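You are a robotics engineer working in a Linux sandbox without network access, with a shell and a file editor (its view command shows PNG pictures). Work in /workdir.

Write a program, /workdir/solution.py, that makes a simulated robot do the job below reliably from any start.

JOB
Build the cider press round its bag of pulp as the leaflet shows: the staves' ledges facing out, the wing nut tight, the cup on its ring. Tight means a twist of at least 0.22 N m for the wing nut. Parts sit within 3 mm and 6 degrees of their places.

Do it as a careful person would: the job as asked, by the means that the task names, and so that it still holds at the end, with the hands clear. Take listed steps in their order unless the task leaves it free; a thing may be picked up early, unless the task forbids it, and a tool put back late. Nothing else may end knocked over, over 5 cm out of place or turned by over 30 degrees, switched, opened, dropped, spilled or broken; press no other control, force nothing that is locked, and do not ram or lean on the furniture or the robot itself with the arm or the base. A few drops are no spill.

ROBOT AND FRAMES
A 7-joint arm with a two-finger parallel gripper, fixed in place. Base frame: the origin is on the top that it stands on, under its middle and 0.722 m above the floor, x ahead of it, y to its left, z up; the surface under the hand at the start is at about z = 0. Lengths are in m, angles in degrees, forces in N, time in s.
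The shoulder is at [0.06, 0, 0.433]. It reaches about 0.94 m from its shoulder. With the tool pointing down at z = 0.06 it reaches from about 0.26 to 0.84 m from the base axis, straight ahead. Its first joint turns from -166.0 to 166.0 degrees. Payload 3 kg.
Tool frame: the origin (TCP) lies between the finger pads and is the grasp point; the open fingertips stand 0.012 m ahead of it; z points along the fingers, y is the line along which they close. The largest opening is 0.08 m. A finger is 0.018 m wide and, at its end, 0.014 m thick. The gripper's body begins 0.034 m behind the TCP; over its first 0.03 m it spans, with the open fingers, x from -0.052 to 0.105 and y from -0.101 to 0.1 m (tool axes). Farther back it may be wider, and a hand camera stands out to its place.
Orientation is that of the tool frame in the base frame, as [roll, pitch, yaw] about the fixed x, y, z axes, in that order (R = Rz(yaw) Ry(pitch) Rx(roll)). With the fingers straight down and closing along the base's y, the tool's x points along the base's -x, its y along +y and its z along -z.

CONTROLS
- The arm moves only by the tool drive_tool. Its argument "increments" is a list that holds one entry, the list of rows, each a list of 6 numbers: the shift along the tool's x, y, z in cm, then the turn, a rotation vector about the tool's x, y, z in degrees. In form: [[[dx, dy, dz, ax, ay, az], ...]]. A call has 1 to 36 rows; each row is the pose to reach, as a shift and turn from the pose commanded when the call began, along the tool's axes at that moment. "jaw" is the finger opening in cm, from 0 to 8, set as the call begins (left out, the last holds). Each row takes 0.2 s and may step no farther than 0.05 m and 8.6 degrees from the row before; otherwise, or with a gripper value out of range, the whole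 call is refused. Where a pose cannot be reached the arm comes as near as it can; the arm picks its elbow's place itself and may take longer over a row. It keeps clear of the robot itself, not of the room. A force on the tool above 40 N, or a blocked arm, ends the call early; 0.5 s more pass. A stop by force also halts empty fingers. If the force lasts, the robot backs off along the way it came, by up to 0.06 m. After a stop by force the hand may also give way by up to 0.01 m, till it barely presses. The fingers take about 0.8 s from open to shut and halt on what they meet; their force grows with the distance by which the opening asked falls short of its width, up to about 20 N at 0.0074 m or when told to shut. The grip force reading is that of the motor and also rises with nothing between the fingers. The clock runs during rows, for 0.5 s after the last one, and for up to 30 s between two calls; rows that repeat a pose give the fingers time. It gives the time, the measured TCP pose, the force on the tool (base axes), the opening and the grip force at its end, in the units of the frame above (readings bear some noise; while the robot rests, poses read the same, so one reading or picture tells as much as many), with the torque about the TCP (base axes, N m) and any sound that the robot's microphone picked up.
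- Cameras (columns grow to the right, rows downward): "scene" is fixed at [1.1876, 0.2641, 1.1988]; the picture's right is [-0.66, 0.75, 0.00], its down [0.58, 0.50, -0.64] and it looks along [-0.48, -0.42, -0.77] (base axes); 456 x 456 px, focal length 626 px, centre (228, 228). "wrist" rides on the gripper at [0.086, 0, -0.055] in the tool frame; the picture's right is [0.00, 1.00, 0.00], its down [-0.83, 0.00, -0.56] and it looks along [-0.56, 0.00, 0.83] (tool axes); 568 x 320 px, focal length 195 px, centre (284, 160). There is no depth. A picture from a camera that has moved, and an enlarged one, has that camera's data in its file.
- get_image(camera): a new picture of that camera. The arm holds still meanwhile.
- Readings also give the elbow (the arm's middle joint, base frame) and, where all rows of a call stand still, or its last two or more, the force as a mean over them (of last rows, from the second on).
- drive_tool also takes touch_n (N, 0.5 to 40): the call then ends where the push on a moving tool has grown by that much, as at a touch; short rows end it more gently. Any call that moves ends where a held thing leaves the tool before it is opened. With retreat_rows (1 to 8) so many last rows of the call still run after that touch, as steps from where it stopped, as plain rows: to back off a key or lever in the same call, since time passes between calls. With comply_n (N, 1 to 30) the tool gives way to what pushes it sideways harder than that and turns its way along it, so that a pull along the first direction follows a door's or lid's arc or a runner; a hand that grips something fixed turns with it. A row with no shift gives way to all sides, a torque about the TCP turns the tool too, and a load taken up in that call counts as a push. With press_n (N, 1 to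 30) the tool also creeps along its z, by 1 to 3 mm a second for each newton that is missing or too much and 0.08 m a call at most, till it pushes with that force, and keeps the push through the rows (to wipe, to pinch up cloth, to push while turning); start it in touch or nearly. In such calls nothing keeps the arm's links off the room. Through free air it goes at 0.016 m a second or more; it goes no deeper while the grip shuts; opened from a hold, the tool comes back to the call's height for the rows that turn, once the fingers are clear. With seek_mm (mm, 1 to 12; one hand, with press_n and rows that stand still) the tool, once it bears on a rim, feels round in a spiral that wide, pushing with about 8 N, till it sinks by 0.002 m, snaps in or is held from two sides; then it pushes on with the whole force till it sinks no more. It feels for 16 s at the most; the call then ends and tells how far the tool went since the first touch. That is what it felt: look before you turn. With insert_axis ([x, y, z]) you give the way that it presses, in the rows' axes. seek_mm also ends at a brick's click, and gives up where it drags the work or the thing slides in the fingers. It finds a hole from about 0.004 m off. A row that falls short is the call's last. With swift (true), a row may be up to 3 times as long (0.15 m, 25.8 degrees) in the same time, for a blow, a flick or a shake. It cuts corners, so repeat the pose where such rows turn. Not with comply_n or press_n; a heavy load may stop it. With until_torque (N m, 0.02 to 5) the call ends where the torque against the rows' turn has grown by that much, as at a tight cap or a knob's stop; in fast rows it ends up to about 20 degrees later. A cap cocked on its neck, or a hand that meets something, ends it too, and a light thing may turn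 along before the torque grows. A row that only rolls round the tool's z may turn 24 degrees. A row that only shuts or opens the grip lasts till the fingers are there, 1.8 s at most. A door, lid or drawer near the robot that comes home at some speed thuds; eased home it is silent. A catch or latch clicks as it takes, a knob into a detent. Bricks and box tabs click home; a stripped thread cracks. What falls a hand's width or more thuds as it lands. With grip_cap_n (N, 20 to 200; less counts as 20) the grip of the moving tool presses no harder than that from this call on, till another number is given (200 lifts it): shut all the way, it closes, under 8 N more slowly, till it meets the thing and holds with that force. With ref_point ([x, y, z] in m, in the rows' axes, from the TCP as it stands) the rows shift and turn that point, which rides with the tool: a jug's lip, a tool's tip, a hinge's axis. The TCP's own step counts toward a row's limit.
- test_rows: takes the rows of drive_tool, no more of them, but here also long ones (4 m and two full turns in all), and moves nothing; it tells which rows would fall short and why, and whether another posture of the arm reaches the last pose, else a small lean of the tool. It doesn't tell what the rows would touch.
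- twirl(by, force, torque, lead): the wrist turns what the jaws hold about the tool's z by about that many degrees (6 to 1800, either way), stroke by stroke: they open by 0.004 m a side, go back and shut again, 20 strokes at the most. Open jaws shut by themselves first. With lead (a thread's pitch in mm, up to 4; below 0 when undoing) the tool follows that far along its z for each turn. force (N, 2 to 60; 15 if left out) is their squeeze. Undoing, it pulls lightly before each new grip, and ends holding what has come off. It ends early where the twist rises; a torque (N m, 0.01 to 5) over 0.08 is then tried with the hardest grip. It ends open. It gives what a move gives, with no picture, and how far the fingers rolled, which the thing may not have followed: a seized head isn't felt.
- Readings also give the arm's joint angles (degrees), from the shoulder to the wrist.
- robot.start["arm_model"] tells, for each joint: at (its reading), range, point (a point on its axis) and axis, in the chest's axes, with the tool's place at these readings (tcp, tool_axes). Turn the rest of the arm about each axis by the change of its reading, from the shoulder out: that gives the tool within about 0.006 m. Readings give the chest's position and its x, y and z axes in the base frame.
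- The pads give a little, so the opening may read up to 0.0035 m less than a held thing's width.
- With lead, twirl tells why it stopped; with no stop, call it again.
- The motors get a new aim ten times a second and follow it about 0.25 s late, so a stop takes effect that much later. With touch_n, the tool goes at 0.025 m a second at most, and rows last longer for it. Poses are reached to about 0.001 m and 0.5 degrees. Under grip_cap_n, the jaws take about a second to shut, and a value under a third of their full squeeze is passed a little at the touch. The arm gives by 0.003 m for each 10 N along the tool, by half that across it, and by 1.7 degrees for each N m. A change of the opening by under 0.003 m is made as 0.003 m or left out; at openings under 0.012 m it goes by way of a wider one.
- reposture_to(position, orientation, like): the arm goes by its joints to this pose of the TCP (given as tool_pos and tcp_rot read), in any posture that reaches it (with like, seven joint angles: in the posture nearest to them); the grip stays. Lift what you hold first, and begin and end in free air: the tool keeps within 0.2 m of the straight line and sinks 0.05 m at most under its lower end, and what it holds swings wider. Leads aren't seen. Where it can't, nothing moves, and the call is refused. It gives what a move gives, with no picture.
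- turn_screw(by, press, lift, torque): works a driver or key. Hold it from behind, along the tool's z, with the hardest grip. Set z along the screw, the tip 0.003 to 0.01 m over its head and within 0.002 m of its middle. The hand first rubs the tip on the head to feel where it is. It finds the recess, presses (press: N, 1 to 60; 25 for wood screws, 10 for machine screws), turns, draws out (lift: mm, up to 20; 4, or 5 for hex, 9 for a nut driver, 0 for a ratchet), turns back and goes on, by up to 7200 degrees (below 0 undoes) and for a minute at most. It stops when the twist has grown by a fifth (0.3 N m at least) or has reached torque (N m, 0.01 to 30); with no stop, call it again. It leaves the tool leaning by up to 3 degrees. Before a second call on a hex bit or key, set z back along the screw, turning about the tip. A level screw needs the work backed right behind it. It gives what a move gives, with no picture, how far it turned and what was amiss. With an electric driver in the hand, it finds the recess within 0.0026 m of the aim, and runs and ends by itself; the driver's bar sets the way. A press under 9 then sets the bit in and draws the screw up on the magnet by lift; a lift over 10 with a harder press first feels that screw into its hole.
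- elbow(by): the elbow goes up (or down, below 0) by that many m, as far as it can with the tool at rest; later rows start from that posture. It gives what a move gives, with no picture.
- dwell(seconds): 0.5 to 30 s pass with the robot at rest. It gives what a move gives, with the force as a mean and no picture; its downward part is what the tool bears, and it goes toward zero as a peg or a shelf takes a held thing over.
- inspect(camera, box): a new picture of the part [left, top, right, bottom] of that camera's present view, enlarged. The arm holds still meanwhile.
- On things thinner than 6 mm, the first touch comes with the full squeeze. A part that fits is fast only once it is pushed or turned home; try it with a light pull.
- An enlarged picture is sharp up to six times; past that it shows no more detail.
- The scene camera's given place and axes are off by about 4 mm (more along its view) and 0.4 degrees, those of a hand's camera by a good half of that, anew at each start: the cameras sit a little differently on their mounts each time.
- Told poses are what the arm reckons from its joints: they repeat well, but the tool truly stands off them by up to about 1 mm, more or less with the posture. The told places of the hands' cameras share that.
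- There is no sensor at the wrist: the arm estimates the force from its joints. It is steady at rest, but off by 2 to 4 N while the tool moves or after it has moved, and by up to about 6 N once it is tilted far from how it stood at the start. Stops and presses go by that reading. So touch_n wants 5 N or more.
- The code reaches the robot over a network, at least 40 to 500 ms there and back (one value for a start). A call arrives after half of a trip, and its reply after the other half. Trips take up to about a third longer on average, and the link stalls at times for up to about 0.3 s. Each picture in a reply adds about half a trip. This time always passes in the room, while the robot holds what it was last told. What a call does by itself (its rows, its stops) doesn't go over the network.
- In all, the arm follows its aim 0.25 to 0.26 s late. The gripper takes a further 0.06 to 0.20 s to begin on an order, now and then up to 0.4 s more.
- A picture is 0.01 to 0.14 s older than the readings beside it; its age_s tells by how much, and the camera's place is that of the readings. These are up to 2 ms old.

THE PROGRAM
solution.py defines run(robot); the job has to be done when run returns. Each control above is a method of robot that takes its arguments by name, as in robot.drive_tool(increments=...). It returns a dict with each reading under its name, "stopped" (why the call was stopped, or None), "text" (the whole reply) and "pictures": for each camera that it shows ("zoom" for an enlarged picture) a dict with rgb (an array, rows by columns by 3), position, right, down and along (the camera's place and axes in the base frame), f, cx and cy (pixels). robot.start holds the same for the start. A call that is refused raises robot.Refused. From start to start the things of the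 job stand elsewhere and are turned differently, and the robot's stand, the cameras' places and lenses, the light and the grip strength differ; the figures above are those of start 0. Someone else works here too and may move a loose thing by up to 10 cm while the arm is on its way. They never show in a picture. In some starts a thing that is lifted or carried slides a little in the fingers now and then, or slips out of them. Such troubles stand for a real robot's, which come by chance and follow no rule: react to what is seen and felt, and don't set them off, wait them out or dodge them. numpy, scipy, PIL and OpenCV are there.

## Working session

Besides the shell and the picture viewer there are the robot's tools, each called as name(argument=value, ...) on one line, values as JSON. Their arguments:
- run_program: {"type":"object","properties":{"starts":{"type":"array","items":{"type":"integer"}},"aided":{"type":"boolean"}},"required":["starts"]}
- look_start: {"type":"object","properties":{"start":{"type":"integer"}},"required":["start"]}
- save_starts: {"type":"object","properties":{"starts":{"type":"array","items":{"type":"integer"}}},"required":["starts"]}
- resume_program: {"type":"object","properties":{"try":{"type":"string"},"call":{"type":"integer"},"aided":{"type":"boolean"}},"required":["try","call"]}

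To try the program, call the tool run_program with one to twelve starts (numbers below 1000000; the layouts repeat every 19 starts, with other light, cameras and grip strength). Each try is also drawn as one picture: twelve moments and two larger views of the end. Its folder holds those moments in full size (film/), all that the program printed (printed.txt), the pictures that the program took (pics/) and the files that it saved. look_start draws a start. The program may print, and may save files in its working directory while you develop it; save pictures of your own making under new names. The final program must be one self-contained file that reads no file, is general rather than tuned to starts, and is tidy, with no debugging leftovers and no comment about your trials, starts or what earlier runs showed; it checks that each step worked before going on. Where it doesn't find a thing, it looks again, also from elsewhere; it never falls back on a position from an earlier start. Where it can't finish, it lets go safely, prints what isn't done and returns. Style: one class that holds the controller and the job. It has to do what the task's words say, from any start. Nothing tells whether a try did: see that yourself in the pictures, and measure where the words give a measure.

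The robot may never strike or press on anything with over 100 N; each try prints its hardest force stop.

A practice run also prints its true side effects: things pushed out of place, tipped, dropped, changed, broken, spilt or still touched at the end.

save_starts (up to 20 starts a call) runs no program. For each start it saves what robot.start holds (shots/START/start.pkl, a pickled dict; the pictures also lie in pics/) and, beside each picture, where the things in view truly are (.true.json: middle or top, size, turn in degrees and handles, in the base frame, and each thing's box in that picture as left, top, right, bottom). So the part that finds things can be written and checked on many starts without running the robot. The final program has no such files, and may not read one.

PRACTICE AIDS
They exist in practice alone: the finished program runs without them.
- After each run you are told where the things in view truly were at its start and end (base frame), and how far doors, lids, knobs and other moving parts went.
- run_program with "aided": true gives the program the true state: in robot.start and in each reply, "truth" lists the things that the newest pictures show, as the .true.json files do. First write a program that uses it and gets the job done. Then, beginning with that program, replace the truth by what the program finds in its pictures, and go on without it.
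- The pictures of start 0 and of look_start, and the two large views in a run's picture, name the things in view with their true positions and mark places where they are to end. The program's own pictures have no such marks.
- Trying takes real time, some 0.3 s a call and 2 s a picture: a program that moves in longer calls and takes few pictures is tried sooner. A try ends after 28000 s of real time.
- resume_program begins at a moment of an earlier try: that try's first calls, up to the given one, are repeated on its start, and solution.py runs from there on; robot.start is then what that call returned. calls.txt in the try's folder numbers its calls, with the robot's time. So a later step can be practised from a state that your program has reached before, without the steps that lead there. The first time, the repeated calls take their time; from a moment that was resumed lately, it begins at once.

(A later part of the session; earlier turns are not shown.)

run_program(starts=[75,76,77,78,79,80,81,82,83,84,85,86])

```text
start 75: the program ran to its end; ended at 1400 s after 919 calls; force stops 0; side effects: none; picture: runs/029_start75/film.png
truly, at the start (base frame, m): press stand middle [0.453, 0.034, 0.12], turned -135.0 degrees; stave middle [0.63, 0.318, 0.062], turned -120.0 degrees; stave middle [0.368, 0.16, 0.062], turned 69.0 degrees; stave middle [0.437, 0.206, 0.062], turned -146.0 degrees; stave middle [0.252, 0.165, 0.016], turned -29.0 degrees; stave middle [0.54, 0.34, 0.062], turned -94.0 degrees; stave middle [0.699, 0.428, 0.062], turned 46.0 degrees; stave middle [0.428, 0.323, 0.016], turned -158.0 degrees; stave middle [0.66, 0.366, 0.062], turned -113.0 degrees; hoop middle [0.797, 0.293, 0.017], turned 20.0 degrees;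 half plate middle [0.078, -0.241, 0.023], turned -63.0 degrees; half plate middle [0.194, -0.094, 0.023], turned -135.0 degrees; packing block middle [0.281, -0.056, 0.019], turned -80.0 degrees; packing block middle [0.251, 0.051, 0.019], turned 50.0 degrees; iron disc middle [0.38, -0.172, 0.015], turned 23.0 degrees; enamel cup middle [0.19, -0.187, 0.027], turned -135.0 degrees
truly, at the end (base frame, m): press stand middle [0.456, 0.032, 0.12], turned -137.0 degrees; stave middle [0.519, 0.092, 0.128], turned 133.0 degrees; stave middle [0.536, 0.05, 0.128], turned 88.0 degrees; stave middle [0.474, -0.01, 0.128], turned -2.0 degrees; stave middle [0.415, 0.053, 0.128], turned -92.0 degrees; stave middle [0.434, 0.095, 0.128], turned -136.0 degrees; stave middle [0.431, 0.009, 0.128], turned -47.0 degrees; stave middle [0.477, 0.112, 0.128], turned 178.0 degrees; stave middle [0.517, 0.007, 0.128], turned 44.0 degrees; hoop middle [0.475, 0.051, 0.166], turned -137.0 degrees; half plate middle [0.497, 0.072, 0.169], turned 44.0 degrees; half plate middle [0.453, 0.028, 0.169], turned -135.0 degrees; packing block middle [0.489, 0.038, 0.193], turned 45.0 degrees; packing block middle [0.461, 0.062, 0.193], turned 49.0 degrees; iron disc middle [0.476, 0.05, 0.209], turned -76.0 degrees; enamel cup middle [0.39, -0.03, 0.045], turned -143.0 degrees
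The press is built and its wing nut is tight.

start 76: the program ran to its end; ended at 1520 s after 836 calls; force stops 0; side effects: none; picture: runs/029_start76/film.png
truly, at the start (base frame, m): press stand middle [0.391, -0.297, 0.12], turned 179.0 degrees; stave middle [0.863, -0.202, 0.062], turned -141.0 degrees; stave middle [0.489, -0.188, 0.062], turned 172.0 degrees; stave middle [0.526, -0.436, 0.062], turned 2.0 degrees; stave middle [0.622, -0.452, 0.062], turned -120.0 degrees; stave middle [0.596, -0.068, 0.007], turned 180.0 degrees; stave middle [0.751, -0.128, 0.053], turned -167.0 degrees; stave middle [0.709, -0.386, 0.062], turned 76.0 degrees; stave middle [0.537, -0.07, 0.007], turned -28.0 degrees; hoop middle [0.816, -0.361, 0.017], turned 86.0 degrees; half plate middle [0.2, -0.204, 0.023], turned 179.0 degrees; half plate middle [0.118, -0.203, 0.023], turned 179.0 degrees; packing block middle [-0.005, -0.281, 0.019], turned -7.0 degrees; packing block middle [0.142, -0.363, 0.019], turned 113.0 degrees; iron disc middle [0.03, -0.181, 0.015], turned 179.0 degrees; enamel cup middle [0.327, -0.141, 0.027], turned -73.0 degrees
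truly, at the end (base frame, m): press stand middle [0.39, -0.298, 0.12], turned 179.0 degrees; stave middle [0.356, -0.297, 0.128], turned -91.0 degrees; stave middle [0.459, -0.342, 0.128], turned 44.0 degrees; stave middle [0.373, -0.34, 0.128], turned -46.0 degrees; stave middle [0.477, -0.3, 0.128], turned 89.0 degrees; stave middle [0.46, -0.256, 0.128], turned 134.0 degrees; stave middle [0.418, -0.238, 0.128], turned 179.0 degrees; stave middle [0.416, -0.359, 0.128], turned -1.0 degrees; stave middle [0.375, -0.255, 0.128], turned -136.0 degrees; hoop middle [0.416, -0.299, 0.166], turned -1.0 degrees; half plate middle [0.388, -0.299, 0.169], turned 179.0 degrees; half plate middle [0.447, -0.299, 0.169], turned -1.0 degrees; packing block middle [0.417, -0.281, 0.193], turned -180.0 degrees; packing block middle [0.417, -0.317, 0.193], turned -180.0 degrees; iron disc middle [0.417, -0.298, 0.209], turned -78.0 degrees; enamel cup middle [0.3, -0.297, 0.045], turned 54.0 degrees
The press is built and its wing nut is tight.

start 77: the program ran to its end; ended at 5021 s after 2186 calls; force stops 0; side effects: none; picture: runs/029_start77/film.png
truly, at the start (base frame, m): press stand middle [0.292, 0.252, 0.12], turned -91.0 degrees; stave middle [0.151, 0.363, 0.062], turned -87.0 degrees; stave middle [0.275, 0.6, 0.062], turned -80.0 degrees; stave middle [0.409, 0.333, 0.062], turned -107.0 degrees; stave middle [0.134, 0.279, 0.062], turned 82.0 degrees; stave middle [0.154, 0.672, 0.062], turned -146.0 degrees; stave middle [0.282, 0.681, 0.062], turned -180.0 degrees; stave middle [0.06, 0.488, 0.007], turned 106.0 degrees; stave middle [0.217, 0.669, 0.062], turned -57.0 degrees; hoop middle [0.419, 0.589, 0.017], turned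 19.0 degrees; half plate middle [0.198, 0.062, 0.023], turned -91.0 degrees; half plate middle [0.197, -0.02, 0.023], turned -91.0 degrees; packing block middle [0.277, -0.011, 0.019], turned -90.0 degrees; packing block middle [0.323, 0.096, 0.019], turned 6.0 degrees; iron disc middle [0.048, 0.274, 0.006], turned -62.0 degrees; enamel cup middle [0.264, -0.153, 0.027], turned -35.0 degrees
truly, at the end (base frame, m): press stand middle [0.291, 0.252, 0.12], turned -91.0 degrees; stave middle [0.334, 0.322, 0.128], turned 134.0 degrees; stave middle [0.231, 0.28, 0.128], turned -91.0 degrees; stave middle [0.249, 0.323, 0.128], turned -136.0 degrees; stave middle [0.248, 0.238, 0.128], turned -46.0 degrees; stave middle [0.292, 0.34, 0.128], turned 179.0 degrees; stave middle [0.29, 0.22, 0.128], turned -1.0 degrees; stave middle [0.334, 0.237, 0.128], turned 44.0 degrees; stave middle [0.352, 0.279, 0.128], turned 90.0 degrees; hoop middle [0.291, 0.28, 0.166], turned 90.0 degrees; half plate middle [0.291, 0.251, 0.169], turned -90.0 degrees; half plate middle [0.291, 0.31, 0.169], turned 90.0 degrees; packing block middle [0.309, 0.28, 0.193], turned 90.0 degrees; packing block middle [0.274, 0.28, 0.193], turned 90.0 degrees; iron disc middle [0.29, 0.28, 0.209], turned -64.0 degrees; enamel cup middle [0.29, 0.162, 0.045], turned -72.0 degrees
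Setback: a part was not where it had been.
Setback: the hand has too little room at a cup.
Setback: a cup does not sit as it should.
Setback: the fingers did not come down on a cup as they should.
Setback: the fingers did not come down on a cup as they should.
Setback: the fingers did not come down on a cup as they should.
Setback: the fingers did not come down on a cup as they should.
Setback: the fingers did not come down on a cup as they should.
Setback: a part was not where it had been.
Setback: the hand did not get where it was to go: None.
The press is built and its wing nut is tight.

start 78: the program ran to its end; ended at 1446 s after 893 calls; force stops 0; side effects: none; picture: runs/029_start78/film.png
truly, at the start (base frame, m): press stand middle [0.152, 0.377, 0.118], turned 159.0 degrees; stave middle [0.137, 0.699, 0.062], turned -136.0 degrees; stave middle [0.331, 0.771, 0.062], turned 49.0 degrees; stave middle [0.268, 0.782, 0.062], turned 2.0 degrees; stave middle [0.201, 0.775, 0.062], turned 0.0 degrees; stave middle [0.201, 0.648, 0.062], turned -74.0 degrees; stave middle [0.39, 0.529, 0.062], turned -136.0 degrees; stave middle [0.391, 0.426, 0.062], turned 139.0 degrees; stave middle [0.375, 0.473, 0.062], turned 90.0 degrees; hoop middle [0.348, 0.647, 0.017], turned -90.0 degrees; half plate middle [0.188, 0.206, 0.023], turned -102.0 degrees; half plate middle [0.195, 0.082, 0.023], turned -90.0 degrees; packing block middle [0.355, 0.353, 0.019], turned 77.0 degrees; packing block middle [0.392, 0.156, 0.019], turned 70.0 degrees; iron disc middle [0.294, -0.092, 0.015], turned 28.0 degrees; enamel cup middle [0.307, 0.184, 0.027], turned -108.0 degrees
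truly, at the end (base frame, m): press stand middle [0.154, 0.379, 0.118], turned 158.0 degrees; stave middle [0.201, 0.425, 0.127], turned 159.0 degrees; stave middle [0.122, 0.391, 0.125], turned -112.0 degrees; stave middle [0.156, 0.312, 0.126], turned -22.0 degrees; stave middle [0.235, 0.346, 0.128], turned 68.0 degrees; stave middle [0.123, 0.345, 0.125], turned -67.0 degrees; stave middle [0.202, 0.313, 0.127], turned 23.0 degrees; stave middle [0.155, 0.424, 0.126], turned -157.0 degrees; stave middle [0.234, 0.393, 0.128], turned 113.0 degrees; hoop middle [0.176, 0.369, 0.165], turned -22.0 degrees; half plate middle [0.205, 0.357, 0.169], turned -22.0 degrees; half plate middle [0.151, 0.381, 0.167], turned 159.0 degrees; packing block middle [0.171, 0.353, 0.191], turned 159.0 degrees; packing block middle [0.183, 0.386, 0.192], turned 159.0 degrees; iron disc middle [0.175, 0.368, 0.207], turned -22.0 degrees; enamel cup middle [0.073, 0.413, 0.041], turned -9.0 degrees
Setback: a part was not where it had been.
Setback: the stave slid in the fingers.
Setback: a part was not where it had been.
The press is built and its wing nut is tight.

start 79: the program ran to its end; ended at 1393 s after 1030 calls; force stops 1, the hardest at 40 N; side effects: none; picture: runs/029_start79/film.png
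truly, at the start (base frame, m): press stand middle [0.376, 0.208, 0.117], turned 145.0 degrees; stave middle [0.712, 0.418, 0.062], turned -50.0 degrees; stave middle [0.637, 0.179, 0.062], turned 83.0 degrees; stave middle [0.585, 0.059, 0.062], turned 49.0 degrees; stave middle [0.64, 0.039, 0.062], turned 38.0 degrees; stave middle [0.841, 0.412, 0.062], turned -3.0 degrees; stave middle [0.807, 0.457, 0.062], turned -65.0 degrees; stave middle [0.585, 0.486, 0.016], turned -147.0 degrees; stave middle [0.563, 0.14, 0.062], turned 17.0 degrees; hoop middle [0.812, 0.228, 0.017], turned -62.0 degrees; half plate middle [0.329, 0.033, 0.023], turned -135.0 degrees; half plate middle [0.517, -0.018, 0.023], turned 55.0 degrees; packing block middle [0.383, -0.043, 0.019], turned -135.0 degrees; packing block middle [0.394, -0.158, 0.019], turned 47.0 degrees; iron disc middle [0.191, -0.194, 0.015], turned 61.0 degrees; enamel cup middle [0.262, -0.065, 0.027], turned 177.0 degrees
truly, at the end (base frame, m): press stand middle [0.376, 0.209, 0.117], turned 145.0 degrees; stave middle [0.349, 0.228, 0.123], turned -126.0 degrees; stave middle [0.364, 0.144, 0.125], turned -35.0 degrees; stave middle [0.339, 0.184, 0.124], turned -80.0 degrees; stave middle [0.433, 0.243, 0.125], turned 145.0 degrees; stave middle [0.458, 0.204, 0.126], turned 100.0 degrees; stave middle [0.448, 0.159, 0.127], turned 55.0 degrees; stave middle [0.388, 0.253, 0.123], turned -170.0 degrees; stave middle [0.409, 0.134, 0.127], turned 10.0 degrees; hoop middle [0.396, 0.196, 0.163], turned 145.0 degrees; half plate middle [0.422, 0.176, 0.168], turned -35.0 degrees; half plate middle [0.374, 0.21, 0.165], turned 145.0 degrees; packing block middle [0.388, 0.179, 0.19], turned -35.0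 degrees; packing block middle [0.407, 0.209, 0.19], turned -35.0 degrees; iron disc middle [0.396, 0.195, 0.206], turned 43.0 degrees; enamel cup middle [0.304, 0.259, 0.038], turned -63.0 degrees
Setback: the stave slipped out of the fingers.
Setback: the stave slid in the fingers.
Setback: the hand has too little room at a hoop.
The press is built and its wing nut is tight.

start 80: the program ran to its end; ended at 1590 s after 930 calls; force stops 1, the hardest at 40 N; side effects: none; picture: runs/029_start80/film.png
truly, at the start (base frame, m): press stand middle [0.472, 0.158, 0.12], turned 104.0 degrees; stave middle [0.732, 0.325, 0.062], turned -96.0 degrees; stave middle [0.73, 0.502, 0.062], turned -27.0 degrees; stave middle [0.642, 0.244, 0.062], turned -120.0 degrees; stave middle [0.664, 0.07, 0.062], turned 81.0 degrees; stave middle [0.572, 0.484, 0.007], turned 19.0 degrees; stave middle [0.769, 0.376, 0.062], turned 121.0 degrees; stave middle [0.691, 0.491, 0.062], turned -21.0 degrees; stave middle [0.677, 0.336, 0.062], turned -130.0 degrees; hoop middle [0.815, 0.196, 0.017], turned 172.0 degrees; half plate middle [0.324, 0.028, 0.023], turned -134.0 degrees; half plate middle [0.267, -0.03, 0.023], turned -134.0 degrees; packing block middle [0.376, -0.236, 0.019], turned 42.0 degrees; packing block middle [0.47, -0.108, 0.019], turned -128.0 degrees; iron disc middle [0.171, -0.192, 0.015], turned 50.0 degrees; enamel cup middle [0.264, -0.123, 0.027], turned -134.0 degrees
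truly, at the end (base frame, m): press stand middle [0.473, 0.157, 0.12], turned 104.0 degrees; stave middle [0.495, 0.072, 0.128], turned 14.0 degrees; stave middle [0.465, 0.188, 0.128], turned -166.0 degrees; stave middle [0.428, 0.161, 0.128], turned -120.0 degrees; stave middle [0.449, 0.078, 0.128], turned -31.0 degrees; stave middle [0.51, 0.182, 0.128], turned 149.0 degrees; stave middle [0.532, 0.1, 0.128], turned 60.0 degrees; stave middle [0.421, 0.115, 0.128], turned -76.0 degrees; stave middle [0.539, 0.145, 0.128], turned 104.0 degrees; hoop middle [0.479, 0.131, 0.166], turned 104.0 degrees; half plate middle [0.472, 0.159, 0.169], turned 105.0 degrees; half plate middle [0.488, 0.101, 0.169], turned -76.0 degrees; packing block middle [0.498, 0.135, 0.193], turned 104.0 degrees; packing block middle [0.463, 0.126, 0.193], turned 104.0 degrees; iron disc middle [0.481, 0.131, 0.209], turned 92.0 degrees; enamel cup middle [0.451, 0.244, 0.045], turned -68.0 degrees
The press is built and its wing nut is tight.

start 81: the program ran to its end; ended at 1761 s after 1021 calls; force stops 0; side effects: none; picture: runs/029_start81/film.png
truly, at the start (base frame, m): press stand middle [0.393, -0.304, 0.12], turned 180.0 degrees; stave middle [0.862, -0.275, 0.062], turned -173.0 degrees; stave middle [0.84, -0.225, 0.062], turned -105.0 degrees; stave middle [0.498, -0.068, 0.007], turned -13.0 degrees; stave middle [0.55, -0.268, 0.062], turned 109.0 degrees; stave middle [0.74, -0.163, 0.062], turned -74.0 degrees; stave middle [0.841, -0.313, 0.062], turned 47.0 degrees; stave middle [0.569, -0.094, 0.011], turned -44.0 degrees; stave middle [0.397, -0.166, 0.062], turned -17.0 degrees; hoop middle [0.643, -0.407, 0.017], turned 166.0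 degrees; half plate middle [0.268, -0.134, 0.023], turned -180.0 degrees; half plate middle [0.144, -0.248, 0.023], turned 102.0 degrees; packing block middle [0.065, -0.343, 0.019], turned -89.0 degrees; iron disc middle [-0.065, -0.236, 0.015], turned -169.0 degrees; enamel cup middle [0.011, -0.242, 0.027], turned 7.0 degrees; green work board middle [0.395, -0.399, 0.013], turned 180.0 degrees
truly, at the end (base frame, m): press stand middle [0.393, -0.304, 0.12], turned 180.0 degrees; stave middle [0.463, -0.262, 0.128], turned 135.0 degrees; stave middle [0.359, -0.304, 0.128], turned -90.0 degrees; stave middle [0.377, -0.347, 0.128], turned -45.0 degrees; stave middle [0.48, -0.305, 0.128], turned 90.0 degrees; stave middle [0.42, -0.365, 0.128], turned 0.0 degrees; stave middle [0.377, -0.261, 0.128], turned -135.0 degrees; stave middle [0.42, -0.244, 0.128], turned 180.0 degrees; stave middle [0.463, -0.347, 0.128], turned 45.0 degrees; hoop middle [0.419, -0.305, 0.166], turned 180.0 degrees; half plate middle [0.39, -0.304, 0.169], turned 180.0 degrees; half plate middle [0.45, -0.303, 0.169], turned 1.0 degrees; packing block middle [0.42, -0.321, 0.193], turned 1.0 degrees; packing block middle [0.42, -0.285, 0.193], turned 0.0 degrees; iron disc middle [0.42, -0.303, 0.209], turned -176.0 degrees; enamel cup middle [0.303, -0.305, 0.045], turned -26.0 degrees
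Setback: no free way for the arm.
Setback: no free way for the arm.
Setback: no free way for the arm.
Setback: no free way for the arm.
Setback: a hoop does not sit as it should.
Setback: the hoop slid in the fingers.
Setback: a part was not where it had been.
The press is built and its wing nut is tight.

start 82: the program ran to its end; ended at 1504 s after 900 calls; force stops 0; side effects: none; picture: runs/029_start82/film.png
truly, at the start (base frame, m): press stand middle [0.3, 0.395, 0.12], turned -91.0 degrees; stave middle [0.302, 0.827, 0.062], turned -75.0 degrees; stave middle [0.147, 0.577, 0.062], turned -9.0 degrees; stave middle [0.143, 0.413, 0.062], turned -104.0 degrees; stave middle [0.181, 0.556, 0.062], turned 90.0 degrees; stave middle [0.075, 0.525, 0.016], turned -55.0 degrees; stave middle [0.303, 0.713, 0.062], turned -108.0 degrees; stave middle [0.4, 0.555, 0.062], turned -39.0 degrees; stave middle [0.175, 0.499, 0.062], turned 7.0 degrees; hoop middle [0.45, 0.708, 0.017], turned -117.0 degrees; half plate middle [0.14, 0.255, 0.023], turned -107.0 degrees; half plate middle [0.207, 0.122, 0.023], turned -91.0 degrees; packing block middle [0.392, 0.153, 0.019], turned -91.0 degrees; packing block middle [0.328, 0.134, 0.019], turned 129.0 degrees; iron disc middle [0.186, 0.033, 0.015], turned -91.0 degrees; enamel cup middle [0.145, 0.33, 0.027], turned -177.0 degrees
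truly, at the end (base frame, m): press stand middle [0.3, 0.394, 0.12], turned -91.0 degrees; stave middle [0.343, 0.464, 0.128], turned 134.0 degrees; stave middle [0.24, 0.422, 0.128], turned -90.0 degrees; stave middle [0.343, 0.379, 0.128], turned 44.0 degrees; stave middle [0.301, 0.482, 0.128], turned 179.0 degrees; stave middle [0.258, 0.465, 0.128], turned -136.0 degrees; stave middle [0.3, 0.362, 0.128], turned -1.0 degrees; stave middle [0.361, 0.421, 0.128], turned 89.0 degrees; stave middle [0.257, 0.38, 0.128], turned -45.0 degrees; hoop middle [0.3, 0.423, 0.166], turned 89.0 degrees; half plate middle [0.301, 0.452, 0.169], turned 89.0 degrees; half plate middle [0.3, 0.392, 0.169], turned -91.0 degrees; packing block middle [0.282, 0.421, 0.193], turned 90.0 degrees; packing block middle [0.317, 0.422, 0.193], turned 90.0 degrees; iron disc middle [0.301, 0.422, 0.209], turned -95.0 degrees; enamel cup middle [0.3, 0.305, 0.045], turned -19.0 degrees
Setback: the hoop slid in the fingers.
Setback: the hand did not get where it was to go: None.
The press is built and its wing nut is tight.

start 83: the program ran to its end; ended at 2477 s after 1625 calls; force stops 0; side effects: none; picture: runs/029_start83/film.png
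truly, at the start (base frame, m): press stand middle [0.349, 0.124, 0.119], turned -153.0 degrees; stave middle [0.744, 0.32, 0.062], turned -99.0 degrees; stave middle [0.509, 0.303, 0.062], turned 143.0 degrees; stave middle [0.49, 0.04, 0.062], turned 36.0 degrees; stave middle [0.537, 0.458, 0.007], turned -149.0 degrees; stave middle [0.698, 0.364, 0.062], turned -131.0 degrees; stave middle [0.529, 0.014, 0.062], turned -32.0 degrees; stave middle [0.673, 0.257, 0.062], turned -56.0 degrees; stave middle [0.523, 0.075, 0.062], turned 97.0 degrees; hoop middle [0.76, 0.129, 0.017], turned 5.0 degrees; half plate middle [0.24, -0.058, 0.023], turned -135.0 degrees; half plate middle [0.182, -0.115, 0.023], turned -135.0 degrees; packing block middle [0.417, -0.101, 0.019], turned 3.0 degrees; packing block middle [0.331, -0.222, 0.019], turned -30.0 degrees; enamel cup middle [0.156, -0.25, 0.027], turned -34.0 degrees; wing nut middle [0.242, -0.326, 0.022], turned 32.0 degrees
truly, at the end (base frame, m): press stand middle [0.35, 0.125, 0.119], turned -152.0 degrees; stave middle [0.32, 0.11, 0.126], turned -62.0 degrees; stave middle [0.427, 0.166, 0.126], turned 117.0 degrees; stave middle [0.432, 0.12, 0.127], turned 73.0 degrees; stave middle [0.392, 0.196, 0.125], turned 163.0 degrees; stave middle [0.402, 0.085, 0.127], turned 28.0 degrees; stave middle [0.346, 0.192, 0.125], turned -152.0 degrees; stave middle [0.316, 0.157, 0.125], turned -108.0 degrees; stave middle [0.356, 0.08, 0.127], turned -17.0 degrees; hoop middle [0.372, 0.14, 0.164], turned -153.0 degrees; half plate middle [0.347, 0.125, 0.167], turned -152.0 degrees; half plate middle [0.4, 0.153, 0.167], turned 27.0 degrees; packing block middle [0.382, 0.123, 0.192], turned 28.0 degrees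; packing block middle [0.365, 0.155, 0.191], turned -152.0 degrees; iron disc middle [0.372, 0.14, 0.207], turned -8.0 degrees; enamel cup middle [0.271, 0.083, 0.044], turned 38.0 degrees
Setback: a part was not where it had been.
Setback: the stave slid in the fingers.
Setback: the stave slipped out of the fingers.
Setback: the stave slid in the fingers.
Setback: the fingers met something on their way to a disc.
Setback: the fingers met something on their way to a disc.
Setback: the fingers met something on their way to a disc.
Setback: the fingers met something on their way to a disc.
Setback: the fingers met something on their way to a disc.
Setback: the fingers met something on their way to a disc.
Setback: the fingers met something on their way to a disc.
Setback: the fingers met something on their way to a disc.
Setback: the disc slid in the fingers.
The press is built and its wing nut is tight.

start 84: the program ran to its end; ended at 1315 s after 901 calls; force stops 0; side effects: none; picture: runs/029_start84/film.png
truly, at the start (base frame, m): press stand middle [0.299, 0.347, 0.12], turned -90.0 degrees; stave middle [0.136, 0.78, 0.062], turned -128.0 degrees; stave middle [0.141, 0.672, 0.062], turned -163.0 degrees; stave middle [0.204, 0.812, 0.062], turned 122.0 degrees; stave middle [0.33, 0.568, 0.062], turned -164.0 degrees; stave middle [0.418, 0.543, 0.062], turned 41.0 degrees; stave middle [0.073, 0.464, 0.016], turned -26.0 degrees; stave middle [0.455, 0.426, 0.062], turned -40.0 degrees; stave middle [0.459, 0.619, 0.062], turned -8.0 degrees; hoop middle [0.351, 0.743, 0.017], turned 79.0 degrees; half plate middle [0.12, 0.294, 0.021], turned 89.0 degrees; half plate middle [0.209, 0.074, 0.023], turned -90.0 degrees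; packing block middle [0.152, 0.377, 0.019], turned -110.0 degrees; packing block middle [0.389, 0.098, 0.019], turned -105.0 degrees; iron disc middle [0.266, -0.004, 0.015], turned 12.0 degrees; enamel cup middle [0.251, -0.104, 0.027], turned -12.0 degrees
truly, at the end (base frame, m): press stand middle [0.3, 0.348, 0.12], turned -90.0 degrees; stave middle [0.3, 0.315, 0.128], turned 0.0 degrees; stave middle [0.3, 0.436, 0.128], turned -180.0 degrees; stave middle [0.343, 0.419, 0.128], turned 135.0 degrees; stave middle [0.343, 0.333, 0.128], turned 44.0 degrees; stave middle [0.239, 0.376, 0.128], turned -90.0 degrees; stave middle [0.257, 0.333, 0.128], turned -45.0 degrees; stave middle [0.257, 0.419, 0.128], turned -135.0 degrees; stave middle [0.36, 0.376, 0.128], turned 90.0 degrees; hoop middle [0.301, 0.377, 0.166], turned -90.0 degrees; half plate middle [0.301, 0.406, 0.169], turned 90.0 degrees; half plate middle [0.304, 0.344, 0.169], turned -88.0 degrees; packing block middle [0.282, 0.373, 0.193], turned 95.0 degrees; packing block middle [0.319, 0.376, 0.193], turned 93.0 degrees; iron disc middle [0.301, 0.375, 0.209], turned 72.0 degrees; enamel cup middle [0.3, 0.258, 0.045], turned -37.0 degrees
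The press is built and its wing nut is tight.

start 85: the program ran to its end; ended at 1580 s after 951 calls; force stops 0; side effects: none; picture: runs/029_start85/film.png
truly, at the start (base frame, m): press stand middle [0.375, -0.047, 0.12], turned -134.0 degrees; stave middle [0.356, 0.263, 0.016], turned -50.0 degrees; stave middle [0.415, 0.136, 0.062], turned 51.0 degrees; stave middle [0.742, 0.371, 0.007], turned -66.0 degrees; stave middle [0.532, 0.008, 0.062], turned -51.0 degrees; stave middle [0.597, 0.376, 0.062], turned -38.0 degrees; stave middle [0.464, 0.266, 0.062], turned -121.0 degrees; stave middle [0.483, 0.4, 0.007], turned 3.0 degrees; stave middle [0.373, 0.17, 0.062], turned 100.0 degrees; hoop middle [0.697, 0.121, 0.017], turned 22.0 degrees; half plate middle [0.31, 0.129, 0.023], turned 14.0 degrees; half plate middle [0.121, -0.183, 0.023], turned -134.0 degrees; packing block middle [0.381, -0.227, 0.019], turned -136.0 degrees; packing block middle [0.206, -0.009, 0.019], turned 105.0 degrees; iron disc middle [0.037, -0.364, 0.015], turned 141.0 degrees; enamel cup middle [0.092, -0.314, 0.027], turned -56.0 degrees
truly, at the end (base frame, m): press stand middle [0.377, -0.046, 0.12], turned -134.0 degrees; stave middle [0.395, 0.034, 0.128], turned -179.0 degrees; stave middle [0.397, -0.087, 0.128], turned 1.0 degrees; stave middle [0.336, -0.028, 0.128], turned -89.0 degrees; stave middle [0.353, 0.015, 0.128], turned -135.0 degrees; stave middle [0.355, -0.07, 0.128], turned -44.0 degrees; stave middle [0.438, 0.017, 0.128], turned 136.0 degrees; stave middle [0.44, -0.068, 0.128], turned 46.0 degrees; stave middle [0.457, -0.025, 0.128], turned 91.0 degrees; hoop middle [0.396, -0.028, 0.166], turned -134.0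 degrees; half plate middle [0.376, -0.048, 0.169], turned -134.0 degrees; half plate middle [0.418, -0.005, 0.169], turned 46.0 degrees; packing block middle [0.411, -0.038, 0.193], turned 46.0 degrees; packing block middle [0.385, -0.013, 0.193], turned -134.0 degrees; iron disc middle [0.397, -0.026, 0.209], turned -77.0 degrees; enamel cup middle [0.315, -0.111, 0.045], turned -45.0 degrees
Setback: the stave slid in the fingers.
Setback: a part was not where it had been.
The press is built and its wing nut is tight.

start 86: the program ran to its end; ended at 1817 s after 989 calls; force stops 1, the hardest at 40 N; side effects: none; picture: runs/029_start86/film.png
truly, at the start (base frame, m): press stand middle [0.301, 0.333, 0.12], turned -89.0 degrees; stave middle [0.071, 0.777, 0.007], turned 74.0 degrees; stave middle [0.252, 0.684, 0.062], turned 19.0 degrees; stave middle [0.448, 0.606, 0.062], turned -80.0 degrees; stave middle [0.213, 0.507, 0.062], turned -5.0 degrees; stave middle [0.205, 0.79, 0.062], turned 61.0 degrees; stave middle [0.169, 0.435, 0.062], turned -49.0 degrees; stave middle [0.081, 0.346, 0.007], turned 119.0 degrees; stave middle [0.159, 0.236, 0.062], turned 163.0 degrees; hoop middle [0.357, 0.626, 0.017], turned -89.0 degrees; half plate middle [0.213, 0.14, 0.023], turned -89.0 degrees; half plate middle [0.214, 0.058, 0.023], turned -89.0 degrees; packing block middle [0.424, 0.267, 0.019], turned -102.0 degrees; packing block middle [0.145, 0.327, 0.019], turned 25.0 degrees; iron disc middle [0.195, -0.031, 0.015], turned -89.0 degrees; enamel cup middle [0.372, 0.068, 0.027], turned 93.0 degrees
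truly, at the end (base frame, m): press stand middle [0.304, 0.334, 0.12], turned -89.0 degrees; stave middle [0.26, 0.403, 0.128], turned -134.0 degrees; stave middle [0.302, 0.421, 0.128], turned -178.0 degrees; stave middle [0.364, 0.363, 0.128], turned 92.0 degrees; stave middle [0.243, 0.36, 0.128], turned -89.0 degrees; stave middle [0.305, 0.301, 0.128], turned 1.0 degrees; stave middle [0.345, 0.405, 0.128], turned 137.0 degrees; stave middle [0.261, 0.318, 0.128], turned -43.0 degrees; stave middle [0.347, 0.32, 0.128], turned 47.0 degrees; hoop middle [0.303, 0.36, 0.166], turned 92.0 degrees; half plate middle [0.305, 0.332, 0.169], turned -89.0 degrees; half plate middle [0.302, 0.39, 0.169], turned 92.0 degrees; packing block middle [0.285, 0.361, 0.193], turned 92.0 degrees; packing block middle [0.321, 0.363, 0.193], turned -88.0 degrees; iron disc middle [0.302, 0.361, 0.209], turned -15.0 degrees; enamel cup middle [0.307, 0.244, 0.045], turned 123.0 degrees
Setback: a part was not where it had been.
Setback: no free way for the arm.
Setback: a part was not where it had been.
The press is built and its wing nut is tight.
```

```bash
cd /workdir; grep -l "truly" runs/029_start84/* 2>/dev/null; python3 tools/finals.py 029; for s in 84 75; do echo "--- $s"; awk '/== .* half plate/{f=1} f' runs/029_start$s/log.txt | grep "^==\|in seat\|seated\|squeezed\|final half\|final block\|final hoop\|final disc\|feel" | grep -v "feel None" | cut -c1-150 | awk '/wing nut/{w=1} !w || /final/'; done
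```

```text
hoop       12 mean [  0.2   0.4 149.2] min [ -1.7  -1.2 147.7] max [  1.7   1.5 150.6] off p50/max [1.5 1.9] @76 deg [1.1 1.9] sup min 0.58
half plate 24 mean [  0.7   0.1 146. ] min [ -0.6  -2.2 145.1] max [  2.    1.3 147.1] off p50/max [0.9 1.9] @77 deg [0.6 1.7] sup min 0.41
wing nut   12 mean [  0.2   0.2 205.5] min [ -0.2  -0.4 205. ] max [  0.8   2.  206.4] off p50/max [0.6 1.2] @77 deg [0.4 1.5] sup min 0.27
cup        12 mean [117.7  -0.   18.1] min [117.1  -1.6  17.6] max [118.3   1.   19.2] off p50/max [1.1 1.5] @77 deg [0.2 0.7] sup min 0.67
disc       12 mean [  0.4   0.2 193.5] min [ -0.5  -1.  193. ] max [  1.    1.3 194.2] off p50/max [1.  1.6] @84 deg [0.2 1.2] sup min 0.71
block      24 mean [ -0.3  17.8 173.4] min [ -2.5  16.1 172.8] max [  1.3  19.1 174.5] off p50/max [1.1 2.5] @79 deg [1.2 2.4] sup min 0.46
stave      96 mean [60.8 -0.1 65.8] min [59.6 -1.2 64.4] max [62.7  1.1 67.2] off p50/max [0.6 1.5] @77 deg [0.6 1.8] sup min 0.46
--- 84
== 576 half plate seat [209.  101.5   9. ][  0.    0.  -90.3] grip [26.  20.  34.5][180.  20.  90.] [  17.   45.   -9.  143. -141.  -16.  -30.] [  27.
  feel stopped in row 34: TOUCH short [0.59 0.21 3.41] force [1.1 0.8 1.2]
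  seated? [ 0.39 -0.03 -0.59] 0 0
  in seat [  0.8   0.7 146.4][-0.4 -0.4  0.1] [0.81, 0.82] 46.91
== 624 half plate stage [121.3 263.7   7.4][-8.2  0.9 88.9] grip [26.  0. 27.][180.   0.   0.] [105.  43.  -9. 137. 147.  -3.  42.] [ 99.  48.  -1. 11
  feel stopped in row 7: TOUCH short [1.39 0.58 4.89] force [ 0.7 -1.4  2. ]
== 662 half plate seat [ 10.1 564.1   0. ][   0.     0.  -149.6] grip [ 26. -20.  33.][180. -20.  90.] [106.  54.  -7.  98.  -1.  47. -18.] [ 47.  19.
  feel stopped in row 33: TOUCH short [0.7  0.27 3.74] force [-0.4 -0.2  0.9]
  seated? [ 0.45  0.66 -0.26] 0 0
  in seat [ -1.    0.9 146.9][  -0.1   -0.5 -179.8] [0.86, 0.86] 64.2
== 698 block seat [389.2  96.3   9. ][   0.     0.  -105.2] grip [34.  0. 21.][-180.  -20. -180.] [ -49.   54.   28.  138. -135.    4. -150.] [ 72.  2
  feel stopped in row 13: TOUCH short [0.08 0.73 3.5 ] force [ 0.7 -1.9  1.7]
  seated? [ 0.16  0.71 -0.5 ] 0 0
  in seat [ -0.2  20.6 173.1][  -0.2   -0.1 -179.6] [0.85, 0.85] 33.98
== 743 block seat [152.2 375.9   9. ][   0.     0.  -110.6] grip [34.  0. 21.][-180.  -30. -180.] [  14.   53.   40.  149. -160.   43.  -54.] [ 75.  2
  feel stopped in row 13: TOUCH short [-0.25  0.74  3.26] force [-0.2 -0.5  1.5]
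  seated? [-0.25  0.77 -0.74] 0 0
  in seat [ -0.2 -21.  172.9][  -0.     0.1 -180. ] [0.84, 0.83] 33.61
  squeezed 0.0558 [ 0.8 -0.3  1.7] 0.2
  in seat [ -0.5  17.5 172.9][ 0.  -0.4 -1.1] [0.83, 0.52] 45.28
  in seat [ -0.2 -17.8 173.3][   0.4    0.4 -179.8] [0.84, 0.64] 46.3
== 791 disc seat [266.7  -4.9   9. ][ 0.   0.  88.3] grip [ 0.  0. 15.][180. -10. 120.] [  16.   44.   -2.  144.  149.   -2. -162.] [ -5.  20.  61. 14
  feel stopped in row 36: TOUCH short [0.02 0.26 4.24] force [ 0.2 -0.5 -0.4]
  seated? [-0.21  0.59  0.24] 0 0
  in seat [ -0.7  -0.2 194.7][  -0.     0.1 -119.7] [0.83, 0.82] 37.79
  final hoop [ -0.8   0.6 150.1][  -0.8    0.8 -179.9] [0.0015, 1.09] 0.66 370.16
  final half plate [  0.8   1.3 146.5][ 0.1 -0.7 -0.4] [0.0012, 0.87] 0.49 118.31
  final half plate [ -0.9   1.1 146. ][  -0.    -0.4 -179.7] [0.001, 0.57] 0.77 103.27
  final disc [  0.8   1.3 193.3][  -0.2    0.1 -119.5] [0.0016, 0.17] 0.79 101.64
  final block [  0.1  18.4 172.8][ 0.1 -0.5  1.1] [0.0008, 1.2] 0.71 90.97
  final block [  0.1 -18.4 174.2][   0.3    1.4 -178.3] [0.0006, 2.22] 0.47 98.4
--- 75
== 628 half plate seat [213.9 -72.6   9. ][   0.     0.  -135.5] grip [26.  20.  34.5][180.  20.  90.] [ -33.   45.  -13.  143. -143.  -17.  -36.] [ -
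  feel stopped in row 33: TOUCH short [ 0.33 -0.32  2.95] force [ 0.7 -1.   0.5]
  seated? [-0.3  -0.16 -1.05] 0 0
  in seat [  0.6  -0.5 145.9][-0.5 -0.5  0.2] [0.81, 0.81] 43.05
== 673 half plate seat [  63.5 -214.6    9. ][  0.    0.  -62.4] grip [ 26.  -20.   34.5][180. -20.  90.] [-121.   46.   10.  135. -159.  -16. -162.] 
  feel stopped in row 33: TOUCH short [-0.29 -0.23  3.84] force [ 0.2 -1.4  0.3]
  seated? [ 0.32 -0.24 -0.16] 0 0
  in seat [ -0.8   0.3 146.5][  -0.2   -0.  -179.8] [0.86, 0.86] 64.2
== 723 block seat [281.8 -56.1   9. ][ 0.   0.  99.7] grip [-20.   0.  18.][180. -10.   0.] [ -46.   44.    7.  142. -146.   -2. -174.] [ 54.  16. -43
  feel stopped in row 13: TOUCH short [-0.04 -0.64  3.72] force [ 0.  -1.   0.6]
  seated? [-0.23 -0.59 -0.28] 0 0
  in seat [ -0.   20.6 173.5][ 0.2 -0.2  0.1] [0.81, 0.81] 33.45
== 767 block seat [251.9  50.4   9. ][ 0.   0.  50.4] grip [20.  0. 18.][-180.  -10. -180.] [  35.   43.   -1.  144.  146.   -3. -162.] [ 86.  26. -67
  feel stopped in row 12: TOUCH short [ 0.05 -0.75  3.99] force [-0.4  0.7  1.5]
  seated? [-0.74 -0.69 -0.01] 0 0
  in seat [  0.9 -20.6 173.7][ -0.1   0.6 179.6] [0.79, 0.78] 33.32
  squeezed 0.0562 [ 0.2  0.6 -0.2] 0.0
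  in seat [ -0.1  18.  173.6][-0.1 -0.  -0.4] [0.85, 0.64] 43.41
  in seat [ -0.7 -17.6 173.4][  0.2   0.2 179.8] [0.83, 0.41] 45.95
== 831 disc seat [ 378.8 -171.2    9. ][ 0.   0.  43.2] grip [ 0.  0. 15.][180. -10. 100.] [-28.  38.   1. 147.  10.   6.   0.] [ 94.  36. -78. 145.  
  seated? [ 0.72  0.3  -0.51] 0 0
  in seat [ -0.4  -0.1 193.8][-0.   0.1 79.7] [0.82, 0.83] 37.78
  final hoop [ -0.5  -0.2 150.2][ -0.2   0.1 179.9] [0.0014, 0.27] 0.68 421.03
  final half plate [ -0.5  -0.2 146.1][ -0.5   0.1 179.9] [0.0004, 0.54] 0.65 90.52
  final half plate [  2.   -0.9 145.1][-1.7 -0.2  0.2] [0.0018, 1.74] 0.41 89.14
  final disc [  1.    0.9 193.8][ 0.4 -0.  79.7] [0.0013, 0.38] 0.71 101.87
  final block [ -0.9  18.8 173.4][-0.3  0.9  1.1] [0.0012, 1.51] 0.73 115.27
  final block [  0.7 -17.1 173.4][   1.     0.7 -177.9] [0.0012, 2.44] 0.46 120.69
```

```bash
cd /workdir && export OMP_NUM_THREADS=1 OPENBLAS_NUM_THREADS=1 && cat > dev/t_stack.py <<'E'
"""t_stack.py RUN : plates and blocks fitted in each logged view from the disc on"""
import sys; sys.path.insert(0,'/workdir/dev')
from t_views import *
import re
np.set_printoptions(suppress=True,precision=1,linewidth=170,legacy='1.25')
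run=glob.glob('runs/%s*'%sys.argv[1])[0]; L=open(run+'/log.txt').read(); L=L[L.index('squeezed'):]; rng=np.random.default_rng(0)
for l in L.split('\n'):
    m=re.search(r'\[view (\d+)',l)
    if 'cup' in l and l.startswith('=='): break
    if l.startswith('==') or 'Setback' in l or 'seated' in l or ('turned' in l and ('True' in l or abs(float(re.findall(r'\[(.*?)\]',l)[1].split()[2]))>.1)): print(l[:90])
    if m:
        v,T,O,tag=getview(run,int(m[1]))
        if tag!='stand': continue
        st=T[0]; out=[]
        for t in O:
            if t.name in('half plate','block'):
                f=refit(make_thing(t.name,t.pose),[v],O[:0]+[o for o in O if o is not t]+[st],leeway(2.5,.2,.2,3),rng); q=inverse(st.pose)@f.pose
                out.append('%s %5.1f %5.1f %4.1f (%.2f,%3.0f)'%(t.name[0],q[0,3]*1e3,q[1,3]*1e3,(bearing(q[:3,0])+90)%180-90,f.support,f.evidence))
        print(m[1],' | '.join(out))
E
python3 dev/t_stack.py 029_start84
```

```text
181 h   1.3   1.0  0.0 (0.73, 44) | h  -0.4   1.5  0.5 (0.69, 26) | b  -0.7  17.6 -0.9 (0.81, 37) | b  -0.5 -17.8  0.2 (0.80, 39)
183 h   1.3   1.0 -0.0 (0.80, 46) | h  -0.5   1.4  0.4 (0.73, 29) | b  -0.5  17.6 -1.0 (0.83, 38) | b  -0.4 -17.8  0.1 (0.76, 38)
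== 791 disc seat [266.7  -4.9   9. ][ 0.   0.  88.3] grip [ 0.  0. 15.][180. -10. 120.] [ 
189 h   1.4   1.0 -0.2 (0.83, 53) | h  -0.7   1.3  0.4 (0.55, 36) | b  -0.7  17.6 -1.0 (0.63, 38) | b  -0.5 -18.0  0.1 (0.59, 38)
191 h   1.4   1.1 -0.2 (0.83, 48) | h  -0.5   1.3  0.9 (0.56, 28) | b  -0.8  17.8 -1.1 (0.48, 38) | b  -0.6 -17.9  0.4 (0.44, 39)
  seated? [-0.21  0.59  0.24] 0 0
192 h   1.4   0.9 -0.1 (0.85, 45) | h   0.2   1.2 -0.0 (0.64, 29) | b  -0.3  17.5 -0.9 (0.76, 29) | b  -0.3 -17.9  0.2 (0.76, 27)
== 840 wing nut seat [379.  -41.7   9. ][   0.    0. -117.] grip [ 0.  0. 20.][180.   0.  
198 h   1.0   1.3  0.1 (0.73, 36) | h  -1.5   1.4  0.1 (0.67, 21) | b  -0.9  17.7 -1.0 (0.77, 38) | b  -0.7 -17.8 -0.0 (0.71, 19)
200 h   0.9   1.0 -0.4 (0.73, 20) | h  -1.4   1.0  0.5 (0.59, 48) | b  -0.1  17.8 -0.7 (0.62, 23) | b  -0.3 -18.2  0.3 (0.58, 20)
202 h   1.1   1.1 -0.5 (0.70, 19) | h  -1.3   1.0  0.4 (0.58, 51) | b  -0.1  17.9 -0.6 (0.60, 23) | b  -0.3 -18.1  0.4 (0.51, 19)
  seated? [-0.64  0.94  0.22] 0 0
    turned False [  2.2   1.  -10.5] [-0.24 -0.01  0.13] 53.7 0.0286
203 h   0.9   0.4  1.0 (0.70, 26) | h  -0.2   0.8 -0.7 (0.72, 24) | b  -0.3  17.6 -1.3 (0.78, 23) | b  -0.4 -18.3 -0.0 (0.81, 31)
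205 h   0.5   2.7 -2.1 (0.71, 30) | h  -0.8   2.2  0.2 (0.68, 25) | b  -0.7  17.4 -1.1 (0.80, 32) | b  -0.5 -18.3  0.2 (0.75, 23)
    turned False [-5.5 -0.5  1.6] [-0.15 -0.57  0.19] 56.3 0.0286
207 h   0.3   1.7 -0.7 (0.74, 20) | h  -0.9   2.0  0.1 (0.67, 18) | b  -0.4  16.9 -1.2 (0.79, 29) | b  -0.1 -18.0  0.2 (0.77, 22)
    turned False [-3.7 -9.4  3.3] [ 0.81  0.5  -0.21] 99.6 0.0286
209 h   0.5   1.5 -0.3 (0.72, 20) | h  -1.0   1.8 -0.0 (0.73, 22) | b  -0.3  16.7 -1.2 (0.78, 28) | b  -0.2 -18.0  0.1 (0.76, 22)
211 h   0.2   1.6 -0.9 (0.73, 22) | h  -1.1   2.0 -0.2 (0.72, 20) | b  -0.4  17.0 -1.2 (0.81, 30) | b  -0.3 -18.2  0.1 (0.76, 22)
    turned False [-7.4 -3.1  2.4] [ 0.71  0.11 -0.14] 99.7 0.0286
213 h   0.2   1.6 -1.0 (0.67, 21) | h  -1.0   1.9  0.2 (0.74, 22) | b  -0.5  17.0 -1.4 (0.78, 29) | b  -0.2 -18.1 -0.1 (0.77, 21)
    turned False [-0.8 -3.8  1.4] [ 0.04  0.02 -0.15] -34.7 0.0286
    turned False [-4.8 -0.5  3.3] [-0.11 -0.02 -0.16] 10.0 0.0286
215 h   0.1   1.8 -0.9 (0.73, 20) | h  -1.0   1.8 -0.2 (0.73, 21) | b  -0.4  16.8 -1.1 (0.80, 30) | b  -0.2 -18.1  0.1 (0.77, 21)
    turned False [-3.9  0.4  1.1] [-0.39 -0.26  0.37] -34.6 0.0286
217 h   0.4   1.5 -0.6 (0.73, 20) | h  -0.9   2.1  0.3 (0.73, 19) | b  -0.3  17.0 -1.1 (0.79, 30) | b  -0.6 -18.1  0.0 (0.75, 22)
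    turned False [-4.8  0.3  1.9] [0.15 0.19 0.14] 55.2 0.0286
219 h   0.3   1.8 -0.5 (0.71, 20) | h  -1.0   2.0  0.1 (0.75, 20) | b  -0.3  16.8 -1.3 (0.75, 29) | b  -0.2 -18.1  0.2 (0.77, 22)
    turned False [-2.5 -5.2  0.9] [-0.26 -0.32  0.18] -34.1 0.0286
    turned False [-5.2 -6.4  4.8] [-0.02  0.22  0.22] 10.7 0.0286
221 h  -0.0   2.0 -1.1 (0.72, 20) | h  -1.0   2.0  0.3 (0.74, 20) | b   0.3  17.0 -1.8 (0.71, 32) | b  -0.3 -18.3  0.1 (0.77, 21)
    turned False [-6.7  0.8  1.4] [-0.17 -0.12 -0.12] 99.8 0.0286
223 h   0.6   1.5 -0.8 (0.76, 22) | h  -1.1   1.7  0.2 (0.74, 23) | b   0.4  17.1 -1.8 (0.72, 32) | b  -0.1 -18.6  0.5 (0.78, 22)
225 h   0.9   1.6 -0.5 (0.71, 21) | h  -1.0   1.2  0.3 (0.71, 21) | b   0.6  16.7 -0.7 (0.78, 32) | b   0.5 -19.0  1.2 (0.77, 21)
    turned True [0.1 0.1 1.3] [0.46 0.04 0.08] 40.5 0.0286
    turned False [ 2.4 -3.4  4.2] [-0.09  0.45  0.34] 42.7 0.0286
    turned False [ 1.9 -4.1  3.3] [0.79 0.61 0.42] 45.5 0.0286
    turned False [ 1.3 -1.5  1.8] [0.52 0.36 0.47] 48.4 0.0286
    turned False [0.5 2.8 1.3] [-0.11 -0.21  0.33] 51.2 0.0286
    turned False [ 2.  -3.9  3.2] [0.46 0.54 0.46] 54.0 0.0286
    turned False [1.5 2.2 2. ] [-0.44 -0.04  0.33] 57.0 0.0289
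    turned False [1.1 4.2 2.4] [-0.41 -0.09  0.53] 60.4 0.0292
    turned False [ 1.9 -2.2  3.6] [-0.28  0.28  0.18] 63.2 0.0292
    turned False [ 2.  -2.4  2.6] [0.01 0.39 0.41] 66.1 0.0296
    turned False [1.6 0.9 1.5] [-0.18 -0.13  0.57] 68.9 0.0296
    turned False [2.1 0.9 1.2] [0.02 0.17 0.72] 71.8 0.0299
```

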